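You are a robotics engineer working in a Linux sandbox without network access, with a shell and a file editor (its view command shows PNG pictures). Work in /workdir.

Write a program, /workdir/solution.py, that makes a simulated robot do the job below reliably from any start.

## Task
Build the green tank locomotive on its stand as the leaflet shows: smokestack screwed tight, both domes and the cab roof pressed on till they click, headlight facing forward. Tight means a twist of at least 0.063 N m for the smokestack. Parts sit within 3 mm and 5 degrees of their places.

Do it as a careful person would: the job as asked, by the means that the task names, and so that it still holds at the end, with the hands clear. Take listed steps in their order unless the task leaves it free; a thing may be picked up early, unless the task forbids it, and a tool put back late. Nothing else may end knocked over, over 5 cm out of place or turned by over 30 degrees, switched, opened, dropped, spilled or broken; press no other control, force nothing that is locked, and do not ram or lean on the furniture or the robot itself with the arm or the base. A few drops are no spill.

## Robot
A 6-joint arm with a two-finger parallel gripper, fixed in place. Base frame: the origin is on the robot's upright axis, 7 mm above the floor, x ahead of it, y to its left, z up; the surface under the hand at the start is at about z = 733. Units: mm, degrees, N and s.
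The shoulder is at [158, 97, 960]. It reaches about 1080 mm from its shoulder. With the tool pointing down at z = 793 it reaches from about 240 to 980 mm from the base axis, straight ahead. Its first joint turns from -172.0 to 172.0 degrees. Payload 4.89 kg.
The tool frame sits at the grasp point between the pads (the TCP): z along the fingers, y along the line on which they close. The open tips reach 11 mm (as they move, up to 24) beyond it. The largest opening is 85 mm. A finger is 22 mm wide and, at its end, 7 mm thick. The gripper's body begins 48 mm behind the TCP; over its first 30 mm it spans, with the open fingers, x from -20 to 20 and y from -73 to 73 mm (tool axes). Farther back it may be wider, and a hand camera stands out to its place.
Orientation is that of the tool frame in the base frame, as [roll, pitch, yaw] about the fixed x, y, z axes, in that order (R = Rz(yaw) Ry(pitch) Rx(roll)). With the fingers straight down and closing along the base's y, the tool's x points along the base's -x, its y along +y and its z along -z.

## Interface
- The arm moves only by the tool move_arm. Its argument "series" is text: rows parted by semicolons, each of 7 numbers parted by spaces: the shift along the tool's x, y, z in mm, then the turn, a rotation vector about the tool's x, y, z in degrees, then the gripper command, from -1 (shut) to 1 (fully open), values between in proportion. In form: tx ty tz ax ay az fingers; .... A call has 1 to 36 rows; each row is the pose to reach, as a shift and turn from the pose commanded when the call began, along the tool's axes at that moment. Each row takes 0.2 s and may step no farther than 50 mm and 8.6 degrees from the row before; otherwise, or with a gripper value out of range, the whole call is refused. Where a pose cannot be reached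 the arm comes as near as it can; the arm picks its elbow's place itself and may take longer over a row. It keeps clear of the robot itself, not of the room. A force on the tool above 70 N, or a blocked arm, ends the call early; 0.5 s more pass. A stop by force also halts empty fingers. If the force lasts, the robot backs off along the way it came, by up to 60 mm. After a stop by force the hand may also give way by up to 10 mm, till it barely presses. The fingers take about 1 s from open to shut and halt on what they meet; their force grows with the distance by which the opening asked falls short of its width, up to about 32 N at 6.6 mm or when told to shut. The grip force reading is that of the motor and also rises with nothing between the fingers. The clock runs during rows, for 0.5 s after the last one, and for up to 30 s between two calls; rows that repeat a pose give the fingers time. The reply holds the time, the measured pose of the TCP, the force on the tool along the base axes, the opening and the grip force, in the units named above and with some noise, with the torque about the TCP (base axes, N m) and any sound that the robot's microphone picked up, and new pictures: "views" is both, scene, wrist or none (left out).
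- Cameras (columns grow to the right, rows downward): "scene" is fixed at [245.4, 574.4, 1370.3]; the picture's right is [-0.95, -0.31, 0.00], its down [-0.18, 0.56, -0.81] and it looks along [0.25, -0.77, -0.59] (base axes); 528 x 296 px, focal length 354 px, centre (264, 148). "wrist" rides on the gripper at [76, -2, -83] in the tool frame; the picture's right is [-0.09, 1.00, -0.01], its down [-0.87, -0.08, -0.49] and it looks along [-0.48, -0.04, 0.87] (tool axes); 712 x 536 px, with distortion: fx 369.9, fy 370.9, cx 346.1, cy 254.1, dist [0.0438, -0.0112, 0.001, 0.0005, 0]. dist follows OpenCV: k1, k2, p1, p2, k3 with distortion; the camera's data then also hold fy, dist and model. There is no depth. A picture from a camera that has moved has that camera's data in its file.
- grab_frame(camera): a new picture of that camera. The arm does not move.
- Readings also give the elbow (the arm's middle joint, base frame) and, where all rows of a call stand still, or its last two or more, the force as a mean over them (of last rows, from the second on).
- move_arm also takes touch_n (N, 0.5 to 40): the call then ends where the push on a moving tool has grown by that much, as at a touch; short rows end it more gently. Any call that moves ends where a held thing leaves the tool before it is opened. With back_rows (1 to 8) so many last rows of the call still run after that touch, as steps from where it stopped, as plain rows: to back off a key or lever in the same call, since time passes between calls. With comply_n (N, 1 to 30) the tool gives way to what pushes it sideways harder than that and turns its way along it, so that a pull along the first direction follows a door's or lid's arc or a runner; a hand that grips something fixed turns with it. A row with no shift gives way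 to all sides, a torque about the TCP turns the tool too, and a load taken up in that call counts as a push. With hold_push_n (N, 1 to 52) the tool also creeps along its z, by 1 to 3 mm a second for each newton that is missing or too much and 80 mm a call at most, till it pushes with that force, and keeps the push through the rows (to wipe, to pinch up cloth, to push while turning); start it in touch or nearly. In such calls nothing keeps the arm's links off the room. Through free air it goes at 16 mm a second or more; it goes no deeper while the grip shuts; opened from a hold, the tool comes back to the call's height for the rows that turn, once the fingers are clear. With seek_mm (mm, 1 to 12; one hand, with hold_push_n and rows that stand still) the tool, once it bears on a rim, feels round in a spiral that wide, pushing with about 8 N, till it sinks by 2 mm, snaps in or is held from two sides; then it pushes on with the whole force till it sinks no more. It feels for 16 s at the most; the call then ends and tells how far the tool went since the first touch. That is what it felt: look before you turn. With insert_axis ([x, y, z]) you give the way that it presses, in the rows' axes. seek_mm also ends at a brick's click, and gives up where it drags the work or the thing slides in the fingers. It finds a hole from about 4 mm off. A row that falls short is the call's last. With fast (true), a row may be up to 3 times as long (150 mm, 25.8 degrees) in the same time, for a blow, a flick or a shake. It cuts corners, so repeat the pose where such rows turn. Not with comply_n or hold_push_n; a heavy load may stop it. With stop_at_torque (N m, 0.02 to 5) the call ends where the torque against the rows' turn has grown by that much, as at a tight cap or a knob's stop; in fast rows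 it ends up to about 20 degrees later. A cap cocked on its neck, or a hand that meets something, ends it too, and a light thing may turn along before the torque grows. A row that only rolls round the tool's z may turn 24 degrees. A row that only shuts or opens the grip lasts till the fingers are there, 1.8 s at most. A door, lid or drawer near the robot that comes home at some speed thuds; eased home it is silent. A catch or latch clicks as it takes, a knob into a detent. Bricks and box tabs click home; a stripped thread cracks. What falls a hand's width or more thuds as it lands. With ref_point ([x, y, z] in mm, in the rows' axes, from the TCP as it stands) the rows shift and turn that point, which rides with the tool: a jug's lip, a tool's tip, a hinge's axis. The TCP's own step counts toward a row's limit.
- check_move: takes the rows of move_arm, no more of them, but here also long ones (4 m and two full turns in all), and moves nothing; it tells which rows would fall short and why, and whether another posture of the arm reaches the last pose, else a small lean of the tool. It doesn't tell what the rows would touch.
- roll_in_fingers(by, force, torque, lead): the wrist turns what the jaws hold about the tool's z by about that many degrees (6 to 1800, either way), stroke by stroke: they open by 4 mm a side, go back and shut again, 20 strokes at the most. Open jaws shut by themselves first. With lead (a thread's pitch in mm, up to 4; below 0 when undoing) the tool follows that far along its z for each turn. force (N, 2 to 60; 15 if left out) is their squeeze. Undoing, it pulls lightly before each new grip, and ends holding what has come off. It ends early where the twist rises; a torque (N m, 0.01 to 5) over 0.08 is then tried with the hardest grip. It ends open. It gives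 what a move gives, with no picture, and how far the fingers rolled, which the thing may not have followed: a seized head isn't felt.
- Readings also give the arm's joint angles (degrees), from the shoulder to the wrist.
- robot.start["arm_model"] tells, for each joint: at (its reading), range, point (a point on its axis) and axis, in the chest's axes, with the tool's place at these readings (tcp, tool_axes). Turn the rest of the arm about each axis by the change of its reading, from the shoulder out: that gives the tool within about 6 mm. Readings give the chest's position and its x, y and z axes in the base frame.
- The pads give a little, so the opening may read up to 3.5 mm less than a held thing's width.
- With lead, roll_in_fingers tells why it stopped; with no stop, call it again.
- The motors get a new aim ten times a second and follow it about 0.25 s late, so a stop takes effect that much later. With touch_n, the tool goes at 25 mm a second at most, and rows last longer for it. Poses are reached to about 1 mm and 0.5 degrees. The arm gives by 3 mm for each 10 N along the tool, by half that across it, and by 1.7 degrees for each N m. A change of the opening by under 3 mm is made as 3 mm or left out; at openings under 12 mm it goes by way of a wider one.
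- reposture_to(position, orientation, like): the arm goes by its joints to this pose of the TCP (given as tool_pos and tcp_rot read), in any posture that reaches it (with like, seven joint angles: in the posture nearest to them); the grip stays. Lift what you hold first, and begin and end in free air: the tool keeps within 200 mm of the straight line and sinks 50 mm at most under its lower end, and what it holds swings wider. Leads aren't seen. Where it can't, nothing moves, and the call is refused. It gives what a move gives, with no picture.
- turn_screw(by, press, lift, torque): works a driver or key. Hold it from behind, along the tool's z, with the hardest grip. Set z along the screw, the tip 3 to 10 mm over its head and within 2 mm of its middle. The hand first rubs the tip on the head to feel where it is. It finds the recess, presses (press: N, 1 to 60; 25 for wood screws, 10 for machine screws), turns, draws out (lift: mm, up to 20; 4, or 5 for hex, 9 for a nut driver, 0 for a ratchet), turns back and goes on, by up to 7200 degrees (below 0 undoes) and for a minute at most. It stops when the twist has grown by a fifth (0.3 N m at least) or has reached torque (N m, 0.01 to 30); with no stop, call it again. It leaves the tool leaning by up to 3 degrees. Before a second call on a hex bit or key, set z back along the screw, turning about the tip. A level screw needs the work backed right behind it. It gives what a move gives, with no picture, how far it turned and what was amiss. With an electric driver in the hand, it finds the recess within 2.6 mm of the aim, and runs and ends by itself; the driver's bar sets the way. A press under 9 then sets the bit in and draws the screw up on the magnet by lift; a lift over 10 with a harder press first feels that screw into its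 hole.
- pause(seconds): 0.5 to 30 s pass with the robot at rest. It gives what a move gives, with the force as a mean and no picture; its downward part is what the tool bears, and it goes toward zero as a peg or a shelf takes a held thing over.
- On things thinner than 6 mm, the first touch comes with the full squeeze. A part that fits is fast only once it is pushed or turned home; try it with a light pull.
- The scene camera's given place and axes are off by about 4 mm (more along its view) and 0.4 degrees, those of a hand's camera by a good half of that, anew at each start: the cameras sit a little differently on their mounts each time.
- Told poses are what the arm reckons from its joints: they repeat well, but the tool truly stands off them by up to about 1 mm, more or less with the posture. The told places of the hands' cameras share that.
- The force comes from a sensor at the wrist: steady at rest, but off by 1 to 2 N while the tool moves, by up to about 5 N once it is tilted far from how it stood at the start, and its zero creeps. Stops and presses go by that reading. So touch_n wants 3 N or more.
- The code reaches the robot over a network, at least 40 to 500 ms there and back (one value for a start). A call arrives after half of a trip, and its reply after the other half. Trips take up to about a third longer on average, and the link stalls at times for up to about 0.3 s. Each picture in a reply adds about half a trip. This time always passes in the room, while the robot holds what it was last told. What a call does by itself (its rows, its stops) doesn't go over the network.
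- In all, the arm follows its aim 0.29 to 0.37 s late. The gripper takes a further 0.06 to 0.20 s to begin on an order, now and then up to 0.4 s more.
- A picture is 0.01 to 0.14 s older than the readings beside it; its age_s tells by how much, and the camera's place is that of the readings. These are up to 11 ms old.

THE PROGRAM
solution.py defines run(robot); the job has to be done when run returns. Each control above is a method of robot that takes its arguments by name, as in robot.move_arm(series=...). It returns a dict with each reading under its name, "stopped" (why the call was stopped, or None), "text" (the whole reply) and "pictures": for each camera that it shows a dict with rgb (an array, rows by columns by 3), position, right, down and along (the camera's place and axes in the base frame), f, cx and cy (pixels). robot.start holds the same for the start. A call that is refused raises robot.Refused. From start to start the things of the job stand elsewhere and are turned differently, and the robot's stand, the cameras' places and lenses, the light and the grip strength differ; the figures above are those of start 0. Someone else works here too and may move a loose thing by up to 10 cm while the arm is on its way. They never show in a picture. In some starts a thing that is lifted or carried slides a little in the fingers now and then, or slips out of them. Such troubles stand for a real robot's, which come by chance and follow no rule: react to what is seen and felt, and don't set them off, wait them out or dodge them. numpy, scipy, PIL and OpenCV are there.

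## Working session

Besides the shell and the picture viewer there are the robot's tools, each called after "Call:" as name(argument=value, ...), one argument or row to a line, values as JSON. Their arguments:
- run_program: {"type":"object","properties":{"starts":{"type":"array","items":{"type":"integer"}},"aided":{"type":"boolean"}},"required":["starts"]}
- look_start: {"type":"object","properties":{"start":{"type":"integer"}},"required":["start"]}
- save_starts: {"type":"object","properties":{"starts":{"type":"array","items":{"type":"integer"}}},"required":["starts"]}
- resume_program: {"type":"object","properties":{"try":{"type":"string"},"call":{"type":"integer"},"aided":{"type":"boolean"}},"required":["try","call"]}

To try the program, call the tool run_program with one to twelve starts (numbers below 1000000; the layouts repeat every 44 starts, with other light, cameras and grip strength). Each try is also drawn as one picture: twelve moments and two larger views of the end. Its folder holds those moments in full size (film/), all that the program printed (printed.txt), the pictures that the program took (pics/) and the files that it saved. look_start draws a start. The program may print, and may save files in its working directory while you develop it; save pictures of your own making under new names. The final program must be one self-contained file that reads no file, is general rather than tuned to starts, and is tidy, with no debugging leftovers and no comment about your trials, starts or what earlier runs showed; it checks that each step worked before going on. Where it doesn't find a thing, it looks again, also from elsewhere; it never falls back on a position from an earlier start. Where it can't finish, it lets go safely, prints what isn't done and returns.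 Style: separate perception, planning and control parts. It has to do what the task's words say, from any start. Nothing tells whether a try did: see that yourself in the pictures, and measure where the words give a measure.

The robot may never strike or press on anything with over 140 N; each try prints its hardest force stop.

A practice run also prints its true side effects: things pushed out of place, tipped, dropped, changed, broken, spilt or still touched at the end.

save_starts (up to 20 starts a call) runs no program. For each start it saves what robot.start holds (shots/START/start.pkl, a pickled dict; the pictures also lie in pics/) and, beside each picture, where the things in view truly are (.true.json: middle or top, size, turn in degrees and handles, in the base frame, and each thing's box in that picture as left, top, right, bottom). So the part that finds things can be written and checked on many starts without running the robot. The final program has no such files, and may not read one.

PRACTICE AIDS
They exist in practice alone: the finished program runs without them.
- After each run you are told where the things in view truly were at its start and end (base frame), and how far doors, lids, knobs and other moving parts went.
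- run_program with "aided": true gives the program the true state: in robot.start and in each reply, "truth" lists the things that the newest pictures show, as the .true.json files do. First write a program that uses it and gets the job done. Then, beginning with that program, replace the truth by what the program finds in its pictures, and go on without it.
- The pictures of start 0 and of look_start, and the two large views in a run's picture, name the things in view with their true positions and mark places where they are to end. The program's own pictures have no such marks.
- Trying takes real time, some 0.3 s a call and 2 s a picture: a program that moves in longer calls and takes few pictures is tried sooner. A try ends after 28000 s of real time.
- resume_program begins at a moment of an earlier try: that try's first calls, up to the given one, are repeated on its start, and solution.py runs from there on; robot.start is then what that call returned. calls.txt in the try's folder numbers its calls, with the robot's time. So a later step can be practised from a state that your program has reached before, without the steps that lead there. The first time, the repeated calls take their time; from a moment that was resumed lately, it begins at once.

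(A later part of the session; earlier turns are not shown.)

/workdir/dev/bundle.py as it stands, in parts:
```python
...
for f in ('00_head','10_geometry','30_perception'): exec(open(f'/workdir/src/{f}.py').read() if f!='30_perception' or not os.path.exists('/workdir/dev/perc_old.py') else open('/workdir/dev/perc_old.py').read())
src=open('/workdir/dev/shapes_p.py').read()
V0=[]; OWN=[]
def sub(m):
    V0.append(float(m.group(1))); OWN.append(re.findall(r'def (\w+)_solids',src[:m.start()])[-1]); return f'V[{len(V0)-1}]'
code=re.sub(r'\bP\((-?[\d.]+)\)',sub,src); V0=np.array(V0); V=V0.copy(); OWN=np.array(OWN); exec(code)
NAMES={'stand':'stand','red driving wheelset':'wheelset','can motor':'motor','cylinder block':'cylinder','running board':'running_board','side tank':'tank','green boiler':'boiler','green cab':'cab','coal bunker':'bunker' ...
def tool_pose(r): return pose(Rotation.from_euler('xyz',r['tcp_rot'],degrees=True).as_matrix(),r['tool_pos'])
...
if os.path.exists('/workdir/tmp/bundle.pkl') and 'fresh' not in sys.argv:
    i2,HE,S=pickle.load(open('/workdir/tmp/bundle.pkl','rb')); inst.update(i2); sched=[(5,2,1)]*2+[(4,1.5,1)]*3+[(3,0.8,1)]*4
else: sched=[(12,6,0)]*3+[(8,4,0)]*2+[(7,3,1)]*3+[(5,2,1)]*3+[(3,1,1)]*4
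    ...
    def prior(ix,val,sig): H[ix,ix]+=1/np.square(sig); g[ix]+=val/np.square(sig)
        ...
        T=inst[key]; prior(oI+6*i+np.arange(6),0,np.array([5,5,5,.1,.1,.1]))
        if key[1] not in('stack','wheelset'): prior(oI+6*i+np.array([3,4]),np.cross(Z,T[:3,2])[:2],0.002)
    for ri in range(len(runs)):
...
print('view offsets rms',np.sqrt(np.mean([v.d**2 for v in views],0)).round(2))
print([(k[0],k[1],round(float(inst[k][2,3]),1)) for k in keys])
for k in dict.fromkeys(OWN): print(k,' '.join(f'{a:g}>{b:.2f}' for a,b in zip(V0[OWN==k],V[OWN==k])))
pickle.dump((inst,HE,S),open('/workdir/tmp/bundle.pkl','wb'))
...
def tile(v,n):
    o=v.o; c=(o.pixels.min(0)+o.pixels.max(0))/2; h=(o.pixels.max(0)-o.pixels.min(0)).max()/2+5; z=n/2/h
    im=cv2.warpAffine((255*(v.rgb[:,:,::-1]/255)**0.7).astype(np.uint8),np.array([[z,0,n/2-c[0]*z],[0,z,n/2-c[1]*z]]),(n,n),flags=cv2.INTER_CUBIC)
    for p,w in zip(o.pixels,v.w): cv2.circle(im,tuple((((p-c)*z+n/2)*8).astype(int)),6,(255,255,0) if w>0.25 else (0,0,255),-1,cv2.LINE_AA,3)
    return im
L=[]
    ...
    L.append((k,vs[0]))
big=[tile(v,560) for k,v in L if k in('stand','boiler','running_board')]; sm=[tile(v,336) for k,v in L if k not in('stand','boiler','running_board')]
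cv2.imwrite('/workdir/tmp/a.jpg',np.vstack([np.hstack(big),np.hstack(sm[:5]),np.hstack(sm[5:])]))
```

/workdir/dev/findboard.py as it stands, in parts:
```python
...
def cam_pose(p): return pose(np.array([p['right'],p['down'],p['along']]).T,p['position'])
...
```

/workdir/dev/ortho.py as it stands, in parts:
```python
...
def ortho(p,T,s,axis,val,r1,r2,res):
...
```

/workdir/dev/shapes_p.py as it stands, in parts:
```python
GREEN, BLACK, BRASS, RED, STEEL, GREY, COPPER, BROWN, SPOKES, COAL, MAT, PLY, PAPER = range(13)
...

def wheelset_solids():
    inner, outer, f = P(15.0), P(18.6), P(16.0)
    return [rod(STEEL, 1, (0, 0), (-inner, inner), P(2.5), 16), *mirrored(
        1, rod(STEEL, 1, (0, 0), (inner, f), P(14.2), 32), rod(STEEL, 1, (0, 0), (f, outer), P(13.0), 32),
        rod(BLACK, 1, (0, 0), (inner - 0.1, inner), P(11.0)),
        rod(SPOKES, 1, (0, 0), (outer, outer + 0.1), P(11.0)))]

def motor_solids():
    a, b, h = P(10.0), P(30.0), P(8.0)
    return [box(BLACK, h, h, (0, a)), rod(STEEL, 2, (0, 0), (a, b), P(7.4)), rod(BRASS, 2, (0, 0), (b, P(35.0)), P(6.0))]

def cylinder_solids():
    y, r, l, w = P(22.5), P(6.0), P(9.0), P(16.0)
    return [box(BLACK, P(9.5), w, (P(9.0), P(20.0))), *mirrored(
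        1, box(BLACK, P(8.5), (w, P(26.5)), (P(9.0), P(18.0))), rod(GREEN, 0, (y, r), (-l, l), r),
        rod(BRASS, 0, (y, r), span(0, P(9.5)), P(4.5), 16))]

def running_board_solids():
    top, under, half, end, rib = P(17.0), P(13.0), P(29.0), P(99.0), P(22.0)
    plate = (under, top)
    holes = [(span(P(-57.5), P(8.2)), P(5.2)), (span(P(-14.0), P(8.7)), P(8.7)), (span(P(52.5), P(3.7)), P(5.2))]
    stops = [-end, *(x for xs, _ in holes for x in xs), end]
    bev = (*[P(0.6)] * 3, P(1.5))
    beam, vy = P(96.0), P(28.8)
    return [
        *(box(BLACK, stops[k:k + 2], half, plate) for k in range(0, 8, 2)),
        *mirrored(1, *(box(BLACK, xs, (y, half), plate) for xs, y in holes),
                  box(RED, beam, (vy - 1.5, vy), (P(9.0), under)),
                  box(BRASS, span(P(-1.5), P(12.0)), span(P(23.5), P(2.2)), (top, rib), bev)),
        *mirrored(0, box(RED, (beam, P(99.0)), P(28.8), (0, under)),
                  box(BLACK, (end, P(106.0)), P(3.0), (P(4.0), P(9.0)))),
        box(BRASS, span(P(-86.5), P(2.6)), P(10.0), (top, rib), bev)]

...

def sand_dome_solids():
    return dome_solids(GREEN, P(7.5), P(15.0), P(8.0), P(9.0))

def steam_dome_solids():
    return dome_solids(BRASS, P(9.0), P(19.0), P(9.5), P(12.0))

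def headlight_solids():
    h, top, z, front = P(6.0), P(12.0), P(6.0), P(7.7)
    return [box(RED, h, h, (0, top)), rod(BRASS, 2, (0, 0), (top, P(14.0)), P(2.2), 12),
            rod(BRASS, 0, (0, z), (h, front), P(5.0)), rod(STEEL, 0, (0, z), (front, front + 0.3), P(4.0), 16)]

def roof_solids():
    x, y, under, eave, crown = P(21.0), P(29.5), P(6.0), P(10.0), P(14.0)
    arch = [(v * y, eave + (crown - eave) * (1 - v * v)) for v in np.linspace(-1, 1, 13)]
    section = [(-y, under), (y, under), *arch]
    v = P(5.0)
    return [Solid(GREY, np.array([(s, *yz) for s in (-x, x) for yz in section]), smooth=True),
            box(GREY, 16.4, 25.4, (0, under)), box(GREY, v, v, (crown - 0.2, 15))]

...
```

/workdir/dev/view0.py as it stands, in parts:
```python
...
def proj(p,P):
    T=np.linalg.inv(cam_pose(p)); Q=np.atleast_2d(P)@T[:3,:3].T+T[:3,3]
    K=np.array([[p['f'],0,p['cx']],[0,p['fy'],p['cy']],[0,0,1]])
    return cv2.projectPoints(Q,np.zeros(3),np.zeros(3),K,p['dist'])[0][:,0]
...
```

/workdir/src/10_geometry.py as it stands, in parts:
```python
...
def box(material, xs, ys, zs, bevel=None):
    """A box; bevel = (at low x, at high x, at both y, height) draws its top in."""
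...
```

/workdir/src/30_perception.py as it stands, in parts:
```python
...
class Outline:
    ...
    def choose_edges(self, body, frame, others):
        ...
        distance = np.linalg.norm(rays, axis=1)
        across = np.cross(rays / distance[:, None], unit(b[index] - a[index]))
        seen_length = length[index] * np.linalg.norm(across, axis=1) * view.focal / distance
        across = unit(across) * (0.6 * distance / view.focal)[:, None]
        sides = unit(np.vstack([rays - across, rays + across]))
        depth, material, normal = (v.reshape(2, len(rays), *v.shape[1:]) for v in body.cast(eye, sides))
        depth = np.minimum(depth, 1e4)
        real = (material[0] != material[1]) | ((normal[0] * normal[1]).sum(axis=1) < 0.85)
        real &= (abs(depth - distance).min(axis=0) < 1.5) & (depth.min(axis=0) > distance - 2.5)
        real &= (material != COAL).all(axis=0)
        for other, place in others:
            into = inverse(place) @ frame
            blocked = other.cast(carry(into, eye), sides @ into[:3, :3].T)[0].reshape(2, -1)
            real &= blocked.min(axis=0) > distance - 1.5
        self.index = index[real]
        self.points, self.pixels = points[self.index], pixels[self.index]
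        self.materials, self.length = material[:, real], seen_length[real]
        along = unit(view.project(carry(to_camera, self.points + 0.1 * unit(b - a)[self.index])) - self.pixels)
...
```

View /workdir/tmp/a.jpg

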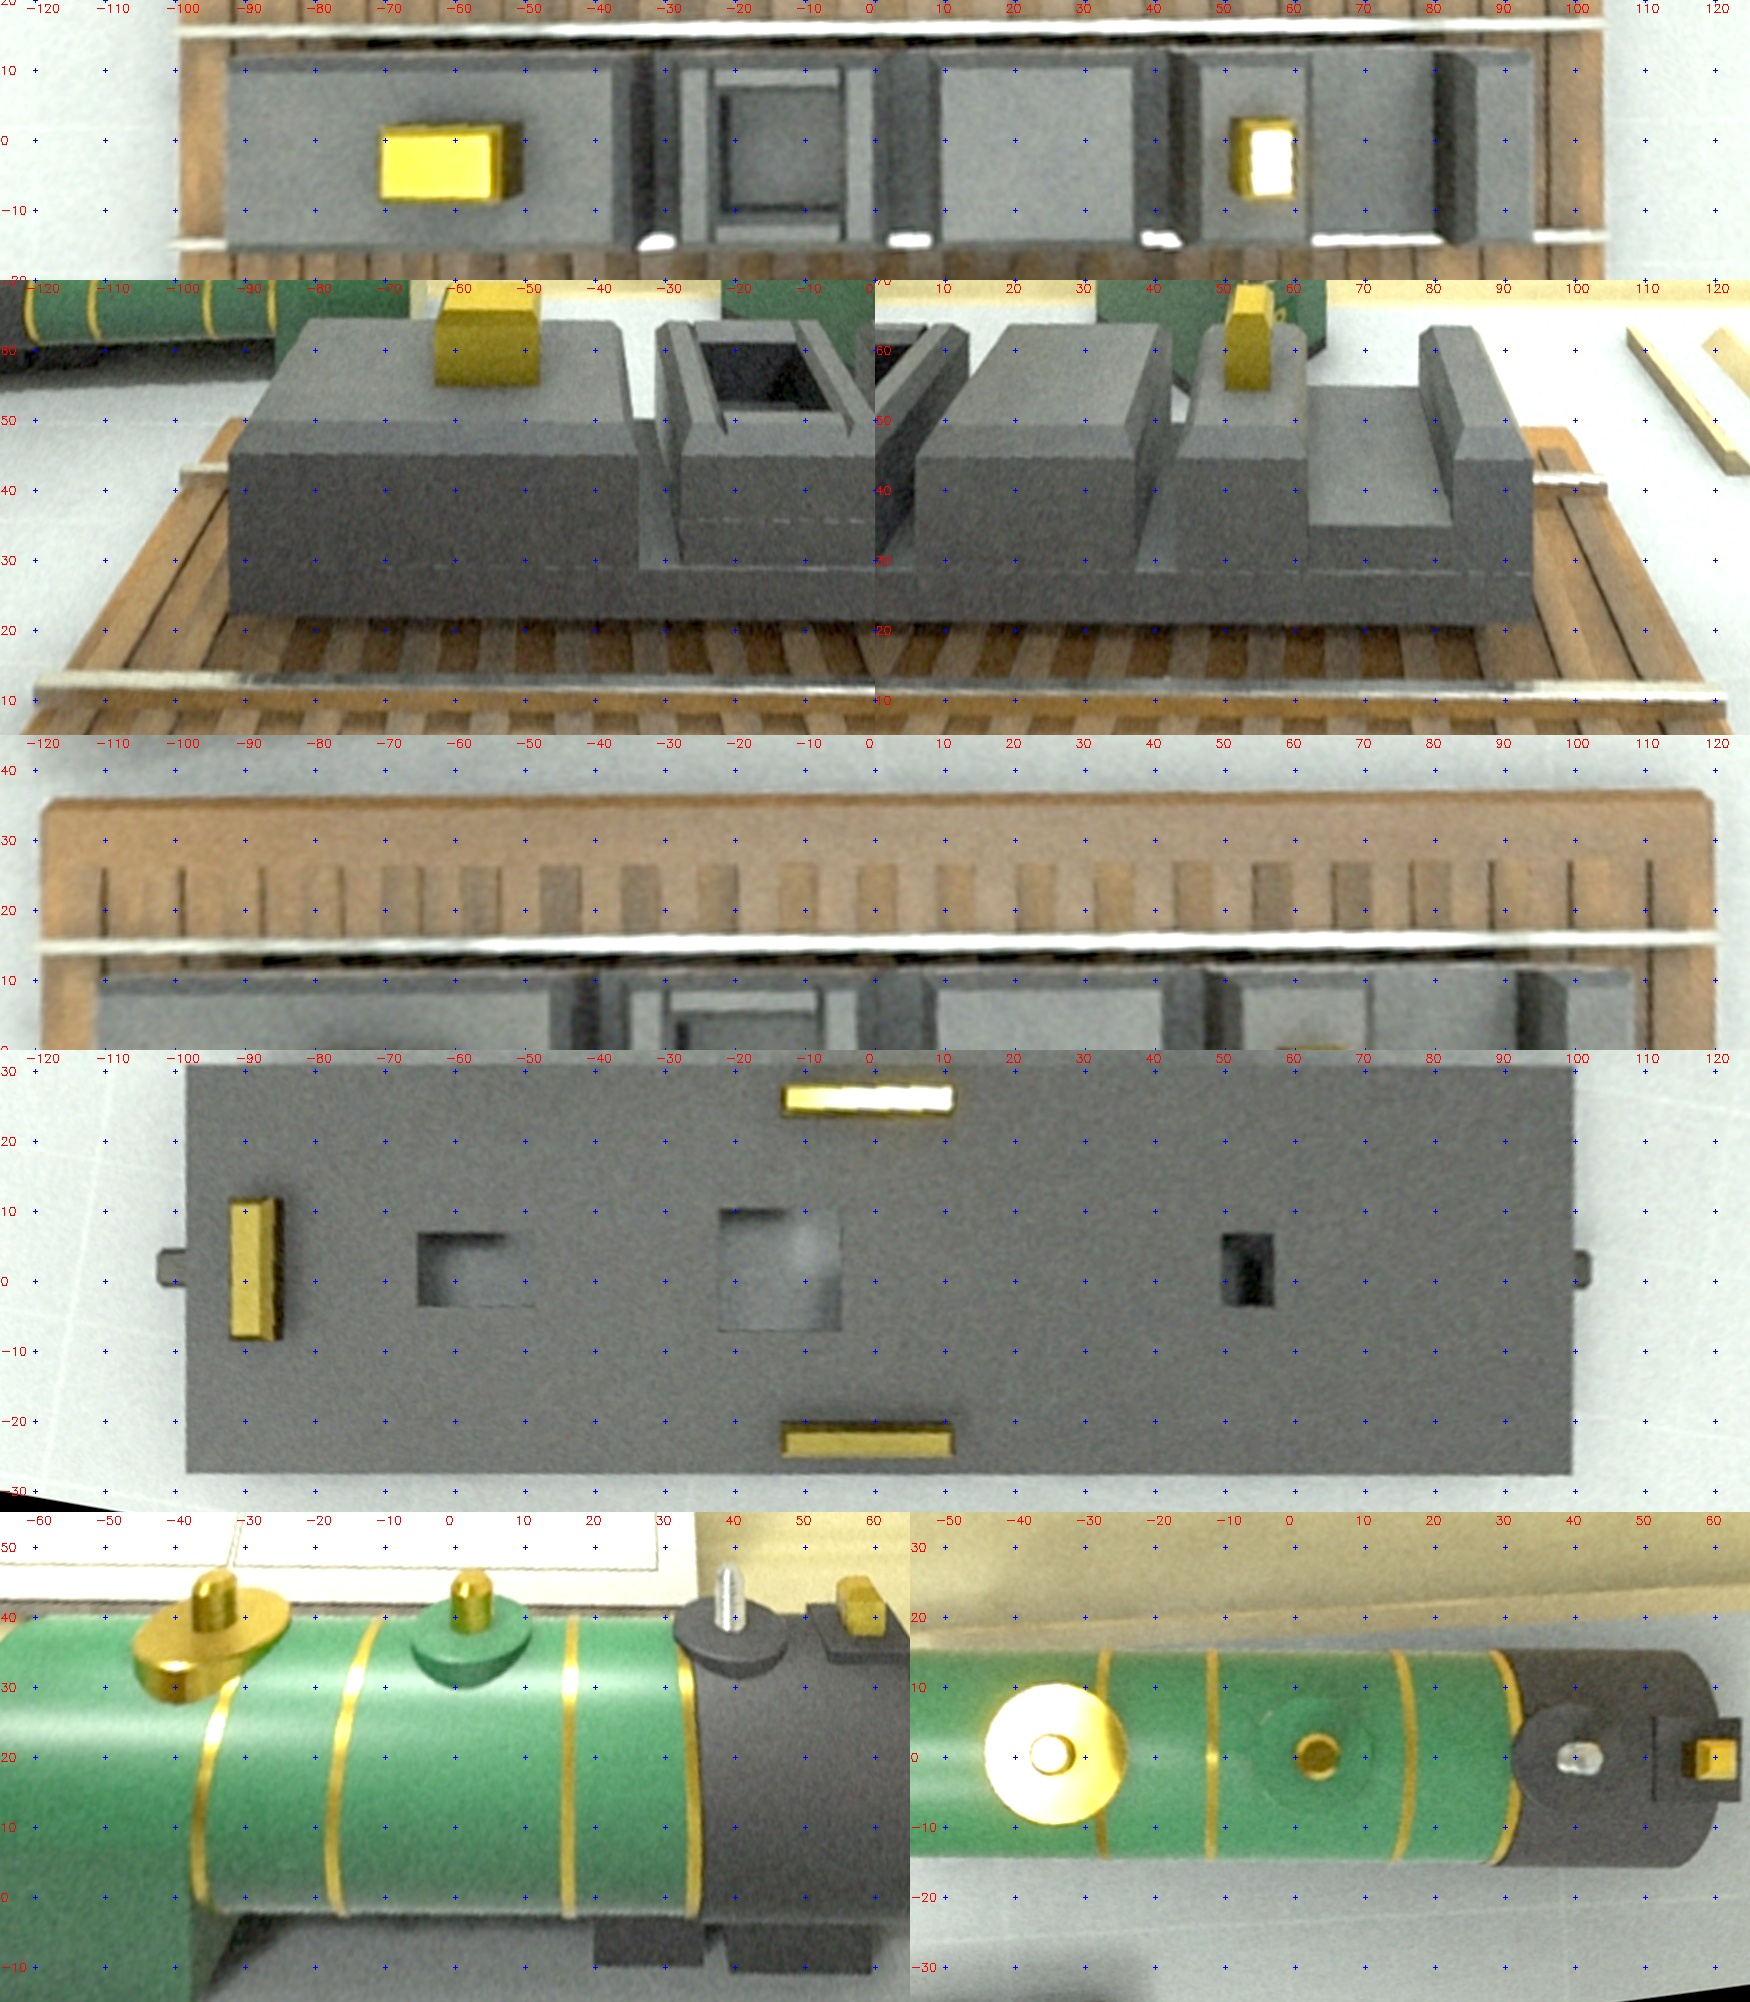

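```bash
cd /workdir && python3 - <<'E'
import re
s=open('dev/shapes_p.py').read()
def setv(fn,vals):
    global s
    i=s.index(f'def {fn}_solids'); j=s.index('\ndef ',i+5); it=iter(vals)
    s=s[:i]+re.sub(r'\bP\((-?[\d.]+)\)',lambda m:'P(%s)'%next(it),s[i:j])+s[j:]
    assert next(it,None) is None
setv('stand',[13.85,29,48,2,2,3,91.6,2.85,8.4,36,-32,4,40,-14,61,81,1.8,59,1.2,2,118,38,10,1.5,1.5,116,17.1,0.9,14,16.7,22,36.4,2,-57,8,5,52,3.5,5])
setv('wheelset',[14.5,19,15.3,2.4,15.2,13.9,11.7,11.7])
setv('motor',[12,30,8,7.75,35,6.3])
setv('cylinder',[22.3,6,9.6,15,9.6,10,20,9.1,26.2,9.5,18,9.9,4.7])
setv('running_board',[16,12,29,98,22,-57,8.3,5.3,-14,8.7,8.7,52,3.8,5.3,0.8,1.5,94.2,29,8.5,-2,12,23.5,2.2,98,29,105.7,2.8,4,8.4,-87,2.8,10])
setv('tank',[26.8,28,5.5,29.3,3.4])
setv('boiler',[20,16.6,-63,-29,32,37.7,37.7,2,38,56,3,44.5,16.8,0.5,17,57.4,2,46,14,60,-29,-12.6,16,31.2,19,33,10.2,36,54,11,10,8.5,8,50,62,6,2.4,2.4,43.8])
setv('cab',[19,28,46,2.5,4,12,27,42,1.2,19,38,4.8,3.8])
setv('bunker',[23.8,9.5,26])
setv('stack',[20.3,23.3,7,7.6,8.3,5.3])
setv('sand_dome',[7.8,15.2,8.3,9]); setv('steam_dome',[9.4,19.3,9.9,12.4])
setv('headlight',[6,13.8,7.8,7.8,16,2.2,4.8,4.0])
setv('roof',[21,29.5,5,9.8,14.8,5.8])
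s=s.replace("(crown - 0.2, 15)","(crown - 0.2, crown + 0.9)")
open('dev/shapes_p.py','w').write(s)
s=open('dev/bundle.py').read()
s=s.replace("tile(v,336)","tile(v,280)").replace("np.hstack(sm[:5]),np.hstack(sm[5:])","np.hstack(sm[:6]),np.hstack(sm[6:]+[sm[0]*0])")
s=s.replace("        if key[1] not in('stack','wheelset'): prior(","        if key[1] not in('stack','wheelset') and T[2,3]>735: prior(np.array([oI+6*i+2]),T[2,3]-(739.0,741.92)[key[0]],0.03)\n        if key[1] not in('stack','wheelset'): prior(")
s=s.replace("print([(k[0],k[1]","0 and print([(k[0],k[1]").replace("in zip(V0[OWN==k],V[OWN==k]))","in zip(V0[OWN==k],V[OWN==k]) if abs(a-b)>0.12)").replace("[(5,2,1)]*2+","[(5,2,0)]*2+")
open('dev/bundle.py','w').write(s)
E
export OMP_NUM_THREADS=1; rm tmp/a.jpg; python3 dev/bundle.py
```

```text
{'stand': 0.68, 'wheelset': 0.72, 'cylinder': 0.64, 'motor': 0.76, 'sand_dome': 0.93, 'cab': 0.71, 'running_board': 0.81, 'steam_dome': 0.83, 'tank': 0.83, 'boiler': 0.73, 'headlight': 0.8, 'stack': 0.8, 'roof': 0.72, 'bunker': 0.83}
[ 0.13 -1.81  3.11] [0.07 0.12 0.09] 0.9358939061100396
[-0.04 -1.27  3.69] [ 0.08 -0.14 -0.37] 0.9563637108205768
view offsets rms [0.19 0.2  0.23]
stand 29>27.40 48>46.25 91.6>92.20 8.4>8.11 36>34.11 -32>-32.34 -14>-14.25 61>61.32 81>81.30 1.8>1.67 59>57.45 118>118.95 38>38.19 10>10.48 1.5>1.85 1.5>2.40 116>116.56 14>12.33 16.7>15.06 22>20.35 36.4>34.69 -57>-57.49 52>52.18
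wheelset 15.3>15.03 13.9>13.76
motor 12>10.92 30>28.99 35>33.85
cylinder 6>5.80 10>9.37 20>19.51 18>17.74 9.9>10.03 4.7>5.17
running_board 16>15.64 12>11.73 22>21.67 0.8>0.99 94.2>93.86 8.5>8.24 98>97.65 105.7>105.41 8.4>8.10
tank 26.8>26.43 29.3>29.15
boiler 20>19.70 32>31.68 37.7>37.44 37.7>37.41 44.5>44.24 0.5>0.77 46>45.74 -29>-29.55 -12.6>-12.05 31.2>30.90 33>32.87 36>35.83 54>53.70 50>49.80 62>61.83 43.8>43.64
cab 46>45.69 27>26.85 42>41.79 38>37.78
bunker 23.8>23.47
stack 
sand_dome 15.2>14.98 9>8.85
steam_dome 19.3>19.06
headlight 13.8>13.40 16>16.61 2.2>2.03 4>4.38
roof 5>4.14 9.8>9.14 14.8>14.15
pad 
```

View /workdir/tmp/a.jpg

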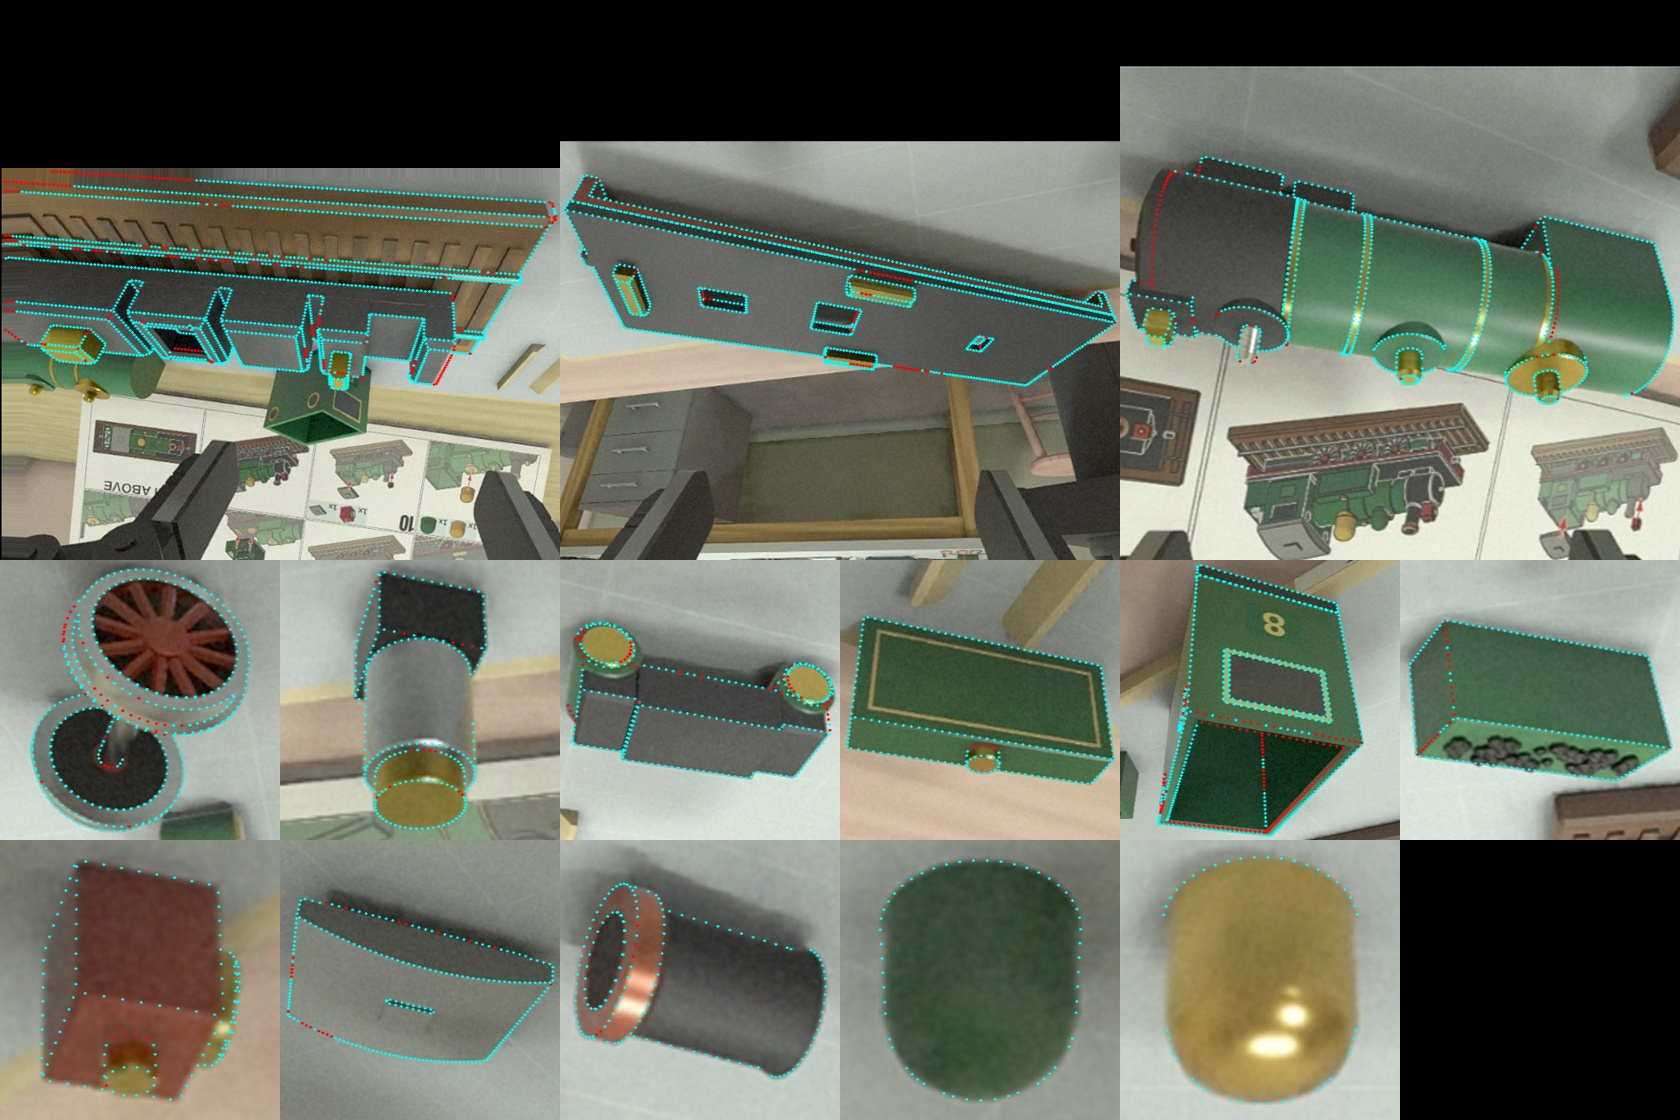

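```bash
cd /workdir && python3 - <<'E'
s=open('src/30_perception.py').read()
s=s.replace("""        real &= (abs(depth - distance).min(axis=0) < 1.5) & (depth.min(axis=0) > distance - 2.5)
""","""        beside = sides.reshape(normal.shape) * depth[..., None] - rays
        adjoins = (abs((beside * normal).sum(axis=2)) < 0.35) & (abs(depth - distance) < 6)
        real &= adjoins.any(axis=0) & (adjoins | (depth > distance - 0.5)).all(axis=0)
""")
open('src/30_perception.py','w').write(s)
s=open('dev/bundle.py').read()
s=s.replace("and T[2,3]>735: prior","and 0: prior").replace("0 and print([(k[0],k[1]","print([(k[1][:5]").replace("for k in keys])\nfor","for k in keys if k[0]==0])\nfor")
open('dev/bundle.py','w').write(s)
s=open('dev/shapes_p.py').read()
s=s.replace("(0, P(10)), (*[P(1.5)] * 3, P(1.5))),","(P(0.5), P(10))),").replace("P(29), P(48)","P(29), 48")
s=s.replace("box(BLACK, h, h, (0, a))","box(BLACK, h, h, (P(1.2), a))").replace("(b, P(35))","(b, 35)")
s=s.replace("(P(10), P(20))","(P(10), 20)").replace("(y, r)","(y, zc)").replace("    return [box(BLACK, P(9.6), w","    zc = P(6.2)\n    return [box(BLACK, P(9.6), w")
s=s.replace("P(9.8), P(14.8)","P(10), 15")
open('dev/shapes_p.py','w').write(s)
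E
export OMP_NUM_THREADS=1; python3 dev/bundle.py fresh; cp src/30_perception.py dev/perc_old.py
cat > dev/t1.py <<'E'
from ortho import *
D=pickle.load(open('/workdir/runs/007_start3/data.pkl','rb'))['data']
inst,HE,S=pickle.load(open('/workdir/tmp/bundle.pkl','rb'))
def fix(p):
    C=cam_pose(p)@HE[0]; return dict(p,position=C[:3,3],right=C[:3,0],down=C[:3,1],along=C[:3,2])
T=list(inst.values())[0]
sv=[fix(d['r']['pictures']['wrist']) for d in D if d['name']=='survey']
a=ortho(sv[7],T,S[0],'z',0,(130,410),(-115,-25),5)
hs=[d for d in D if d['name']=='hand']; L=[]
for d in (hs[0],hs[4]):
    p=fix(d['r']['pictures']['wrist']); To=tool_pose(d['r']); w=d['r']['width']; im=(255*(p['rgb'][:,:,::-1]/255)**0.6).astype(np.uint8)
    tip=11+np.sqrt(57.5**2-(w/2-5.7)**2)-44
    for sy in (-1,1):
        for xs,ys,zs,col in [((-11,11),(w/2,w/2+7.5),(tip-37.5,tip),(0,255,255)),((-14,14),(w/2+2,w/2+32),(tip-57,tip-37),(255,0,255))]:
            P=np.array([[x,y*sy,z] for x in xs for y in ys for z in zs]); uv=proj(p,P@To[:3,:3].T+To[:3,3])
            for i in range(8):
                for b in (1,2,4):
                    if not i&b: cv2.line(im,tuple(uv[i].round().astype(int)),tuple(uv[i|b].round().astype(int)),col,1)
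    L.append(im[130:,:700])
cv2.imwrite('/workdir/tmp/a.jpg',np.vstack([a,np.hstack(L)]))
E
cd dev; python3 t1.py
```

```text
{'stand': 0.74, 'wheelset': 0.76, 'cylinder': 0.7, 'motor': 0.78, 'sand_dome': 0.94, 'cab': 0.73, 'running_board': 0.81, 'steam_dome': 0.84, 'tank': 0.84, 'boiler': 0.79, 'headlight': 0.82, 'stack': 0.82, 'roof': 0.74, 'bunker': 0.83}
[ 0.07 -1.36  2.38] [0.08 0.12 0.08] 0.9358514718599495
[-0.02 -0.85  2.96] [ 0.09 -0.15 -0.37] 0.9561998177911157
view offsets rms [0.12 0.1  0.12]
[('stand', 739.0), ('wheel', 751.9), ('wheel', 751.9), ('cylin', 738.9), ('wheel', 752.0), ('motor', 738.9), ('sand_', 738.7), ('cab', 738.8), ('runni', 739.1), ('steam', 730.4), ('tank', 739.0), ('boile', 739.0), ('headl', 739.0), ('stack', 745.2), ('roof', 738.9), ('bunke', 730.3)]
stand 29>29.18 91.6>91.18 8.4>7.96 -32>-32.16 -14>-14.14 61>61.16 59>59.16 118>118.25 0.5>2.00 116>116.18 14>14.23 22>22.22 36.4>36.64 -57>-57.21
wheelset 15.3>15.17
motor 30>30.14
cylinder 22.3>22.18 6>5.78 9.6>10.17 6.2>6.60 10>9.80 9.5>9.29 18>18.22 9.9>10.14 4.7>5.04
running_board 16>15.77 12>11.80 98>98.28 22>21.84 -57>-57.15 52>52.18 0.8>0.98 1.5>1.66 8.5>8.26 8.4>8.27 -87>-87.24
tank 26.8>26.61
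boiler 37.7>37.83 38>38.23 56>56.29 44.5>44.63 0.5>0.77 17>17.12 57.4>60.09 46>46.20 -29>-27.98 -12.6>-11.96 16>16.14 19>19.13 33>33.19 10.2>10.02 36>36.15 54>54.17 50>50.13 62>62.25 43.8>44.10
cab 28>28.13 46>45.84
bunker 
stack 
sand_dome 9>8.84
steam_dome 
headlight 13.8>13.54 7.8>7.96 16>16.75 2.2>2.03 4>4.39
roof 21>21.20 29.5>29.78 5>4.56 10>9.48 5.8>6.32
pad 
```

View /workdir/tmp/a.jpg

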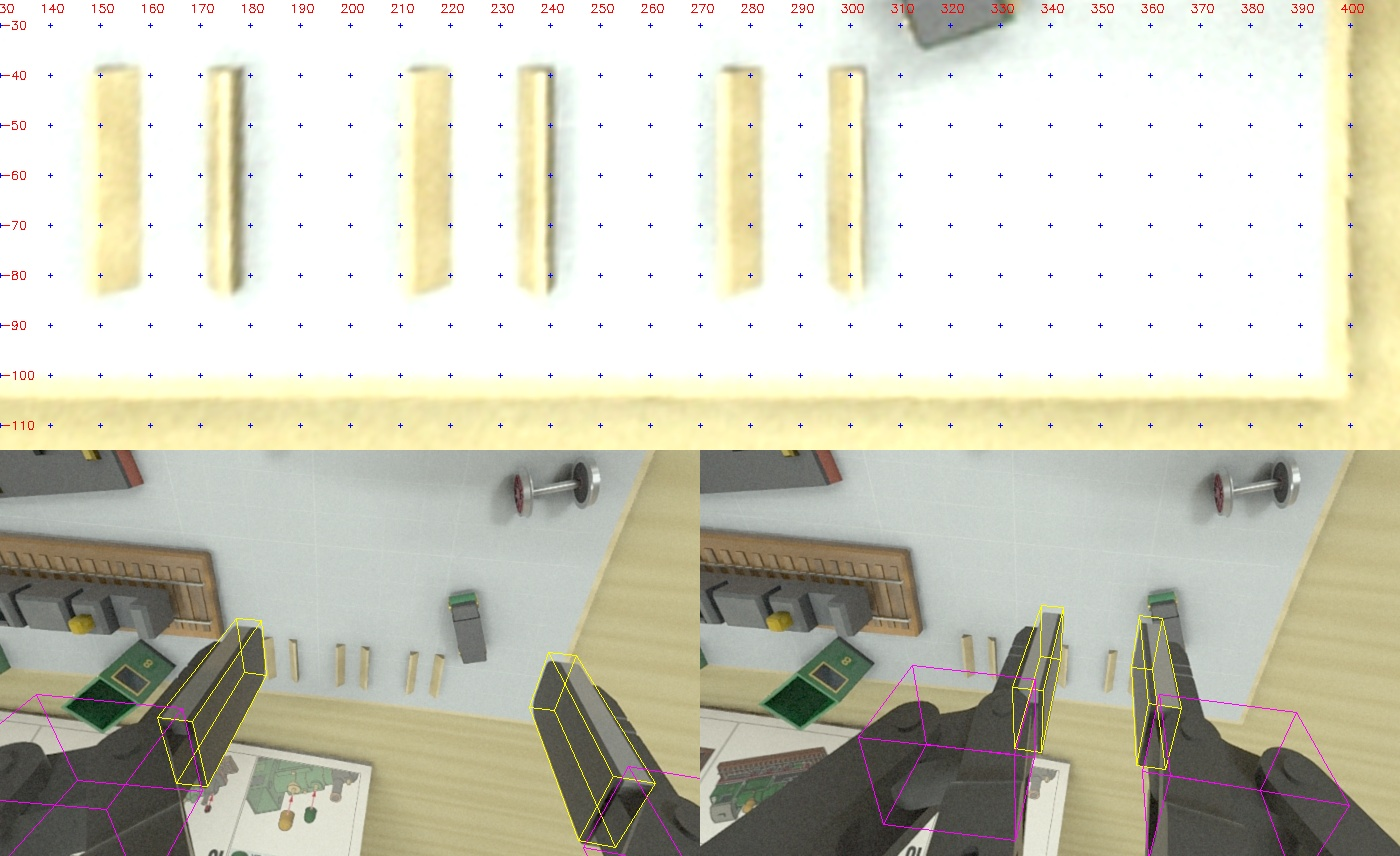

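```bash
cd /workdir && ls -la . src dev tmp runs | head -150
```

```text
.:
total 56
drwxr-xr-x  9 agent agent  4096 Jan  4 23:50 .
drwxr-xr-x 22 root  root   4096 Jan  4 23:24 ..
drwxr-xr-x  2 agent agent  4096 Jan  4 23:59 dev
drwxr-xr-x  2 agent agent  4096 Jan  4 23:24 pics
drwxr-xr-x  8 agent agent  4096 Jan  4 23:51 runs
drwxr-xr-x 34 agent agent  4096 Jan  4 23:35 shots
-rw-r--r--  1 agent agent 13956 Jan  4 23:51 solution.py
drwxr-xr-x  2 agent agent  4096 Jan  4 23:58 src
drwxr-xr-x  3 agent agent  4096 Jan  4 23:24 start0
drwxr-xr-x  2 agent agent  4096 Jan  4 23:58 tmp

dev:
total 56
drwxr-xr-x 2 agent agent 4096 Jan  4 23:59 .
drwxr-xr-x 9 agent agent 4096 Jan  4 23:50 ..
-rw-r--r-- 1 agent agent 6424 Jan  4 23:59 bundle.py
-rw-r--r-- 1 agent agent 4045 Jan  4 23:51 collect.py
-rw-r--r-- 1 agent agent 2575 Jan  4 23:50 findboard.py
-rw-r--r-- 1 agent agent 2272 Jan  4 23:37 lib0.py
-rw-r--r-- 1 agent agent 1823 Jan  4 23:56 ortho.py
-rw-r--r-- 1 agent agent 6153 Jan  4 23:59 perc_old.py
-rw-r--r-- 1 agent agent 6729 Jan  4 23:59 shapes_p.py
-rw-r--r-- 1 agent agent 1199 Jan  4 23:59 t1.py
-rw-r--r-- 1 agent agent 2506 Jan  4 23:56 view0.py

runs:
total 32
drwxr-xr-x 8 agent agent 4096 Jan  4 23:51 .
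drwxr-xr-x 9 agent agent 4096 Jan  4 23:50 ..
drwxr-xr-x 3 agent agent 4096 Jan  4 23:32 002_start1
drwxr-xr-x 4 agent agent 4096 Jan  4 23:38 004_start0
drwxr-xr-x 4 agent agent 4096 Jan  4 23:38 005_start0
drwxr-xr-x 4 agent agent 4096 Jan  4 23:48 006_start0
drwxr-xr-x 4 agent agent 4096 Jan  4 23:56 007_start3
drwxr-xr-x 4 agent agent 4096 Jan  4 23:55 007_start7

src:
total 36
drwxr-xr-x 2 agent agent 4096 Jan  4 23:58 .
drwxr-xr-x 9 agent agent 4096 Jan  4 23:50 ..
-rw-r--r-- 1 agent agent  303 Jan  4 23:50 00_head.py
-rw-r--r-- 1 agent agent 7068 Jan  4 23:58 10_geometry.py
-rw-r--r-- 1 agent agent 6153 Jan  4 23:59 30_perception.py
-rw-r--r-- 1 agent agent 3922 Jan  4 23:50 50_kinematics.py
-rw-r--r-- 1 agent agent 3820 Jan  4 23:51 70_control.py

tmp:
total 15316
drwxr-xr-x 2 agent agent    4096 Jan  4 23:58 .
drwxr-xr-x 9 agent agent    4096 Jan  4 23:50 ..
-rw-r--r-- 1 agent agent  300830 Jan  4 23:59 a.jpg
-rw-r--r-- 1 agent agent 1980517 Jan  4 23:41 a.png
-rw-r--r-- 1 agent agent    6642 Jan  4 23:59 bundle.pkl
-rw-r--r-- 1 agent agent 2861544 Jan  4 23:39 l0.png
-rw-r--r-- 1 agent agent 2772251 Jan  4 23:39 l1.png
-rw-r--r-- 1 agent agent 2609071 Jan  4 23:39 l2.png
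-rw-r--r-- 1 agent agent  504705 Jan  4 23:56 p0.jpg
-rw-r--r-- 1 agent agent  400791 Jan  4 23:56 p1.jpg
-rw-r--r-- 1 agent agent  125817 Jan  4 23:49 p2.jpg
-rw-r--r-- 1 agent agent  899665 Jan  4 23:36 s0.jpg
-rw-r--r-- 1 agent agent    7094 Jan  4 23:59 shapes_fit.py
-rw-r--r-- 1 agent agent  833636 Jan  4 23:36 w0.jpg
-rw-r--r-- 1 agent agent  762653 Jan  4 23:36 w1.jpg
-rw-r--r-- 1 agent agent  828557 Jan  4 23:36 w2.jpg
-rw-r--r-- 1 agent agent  756565 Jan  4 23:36 w3.jpg
```

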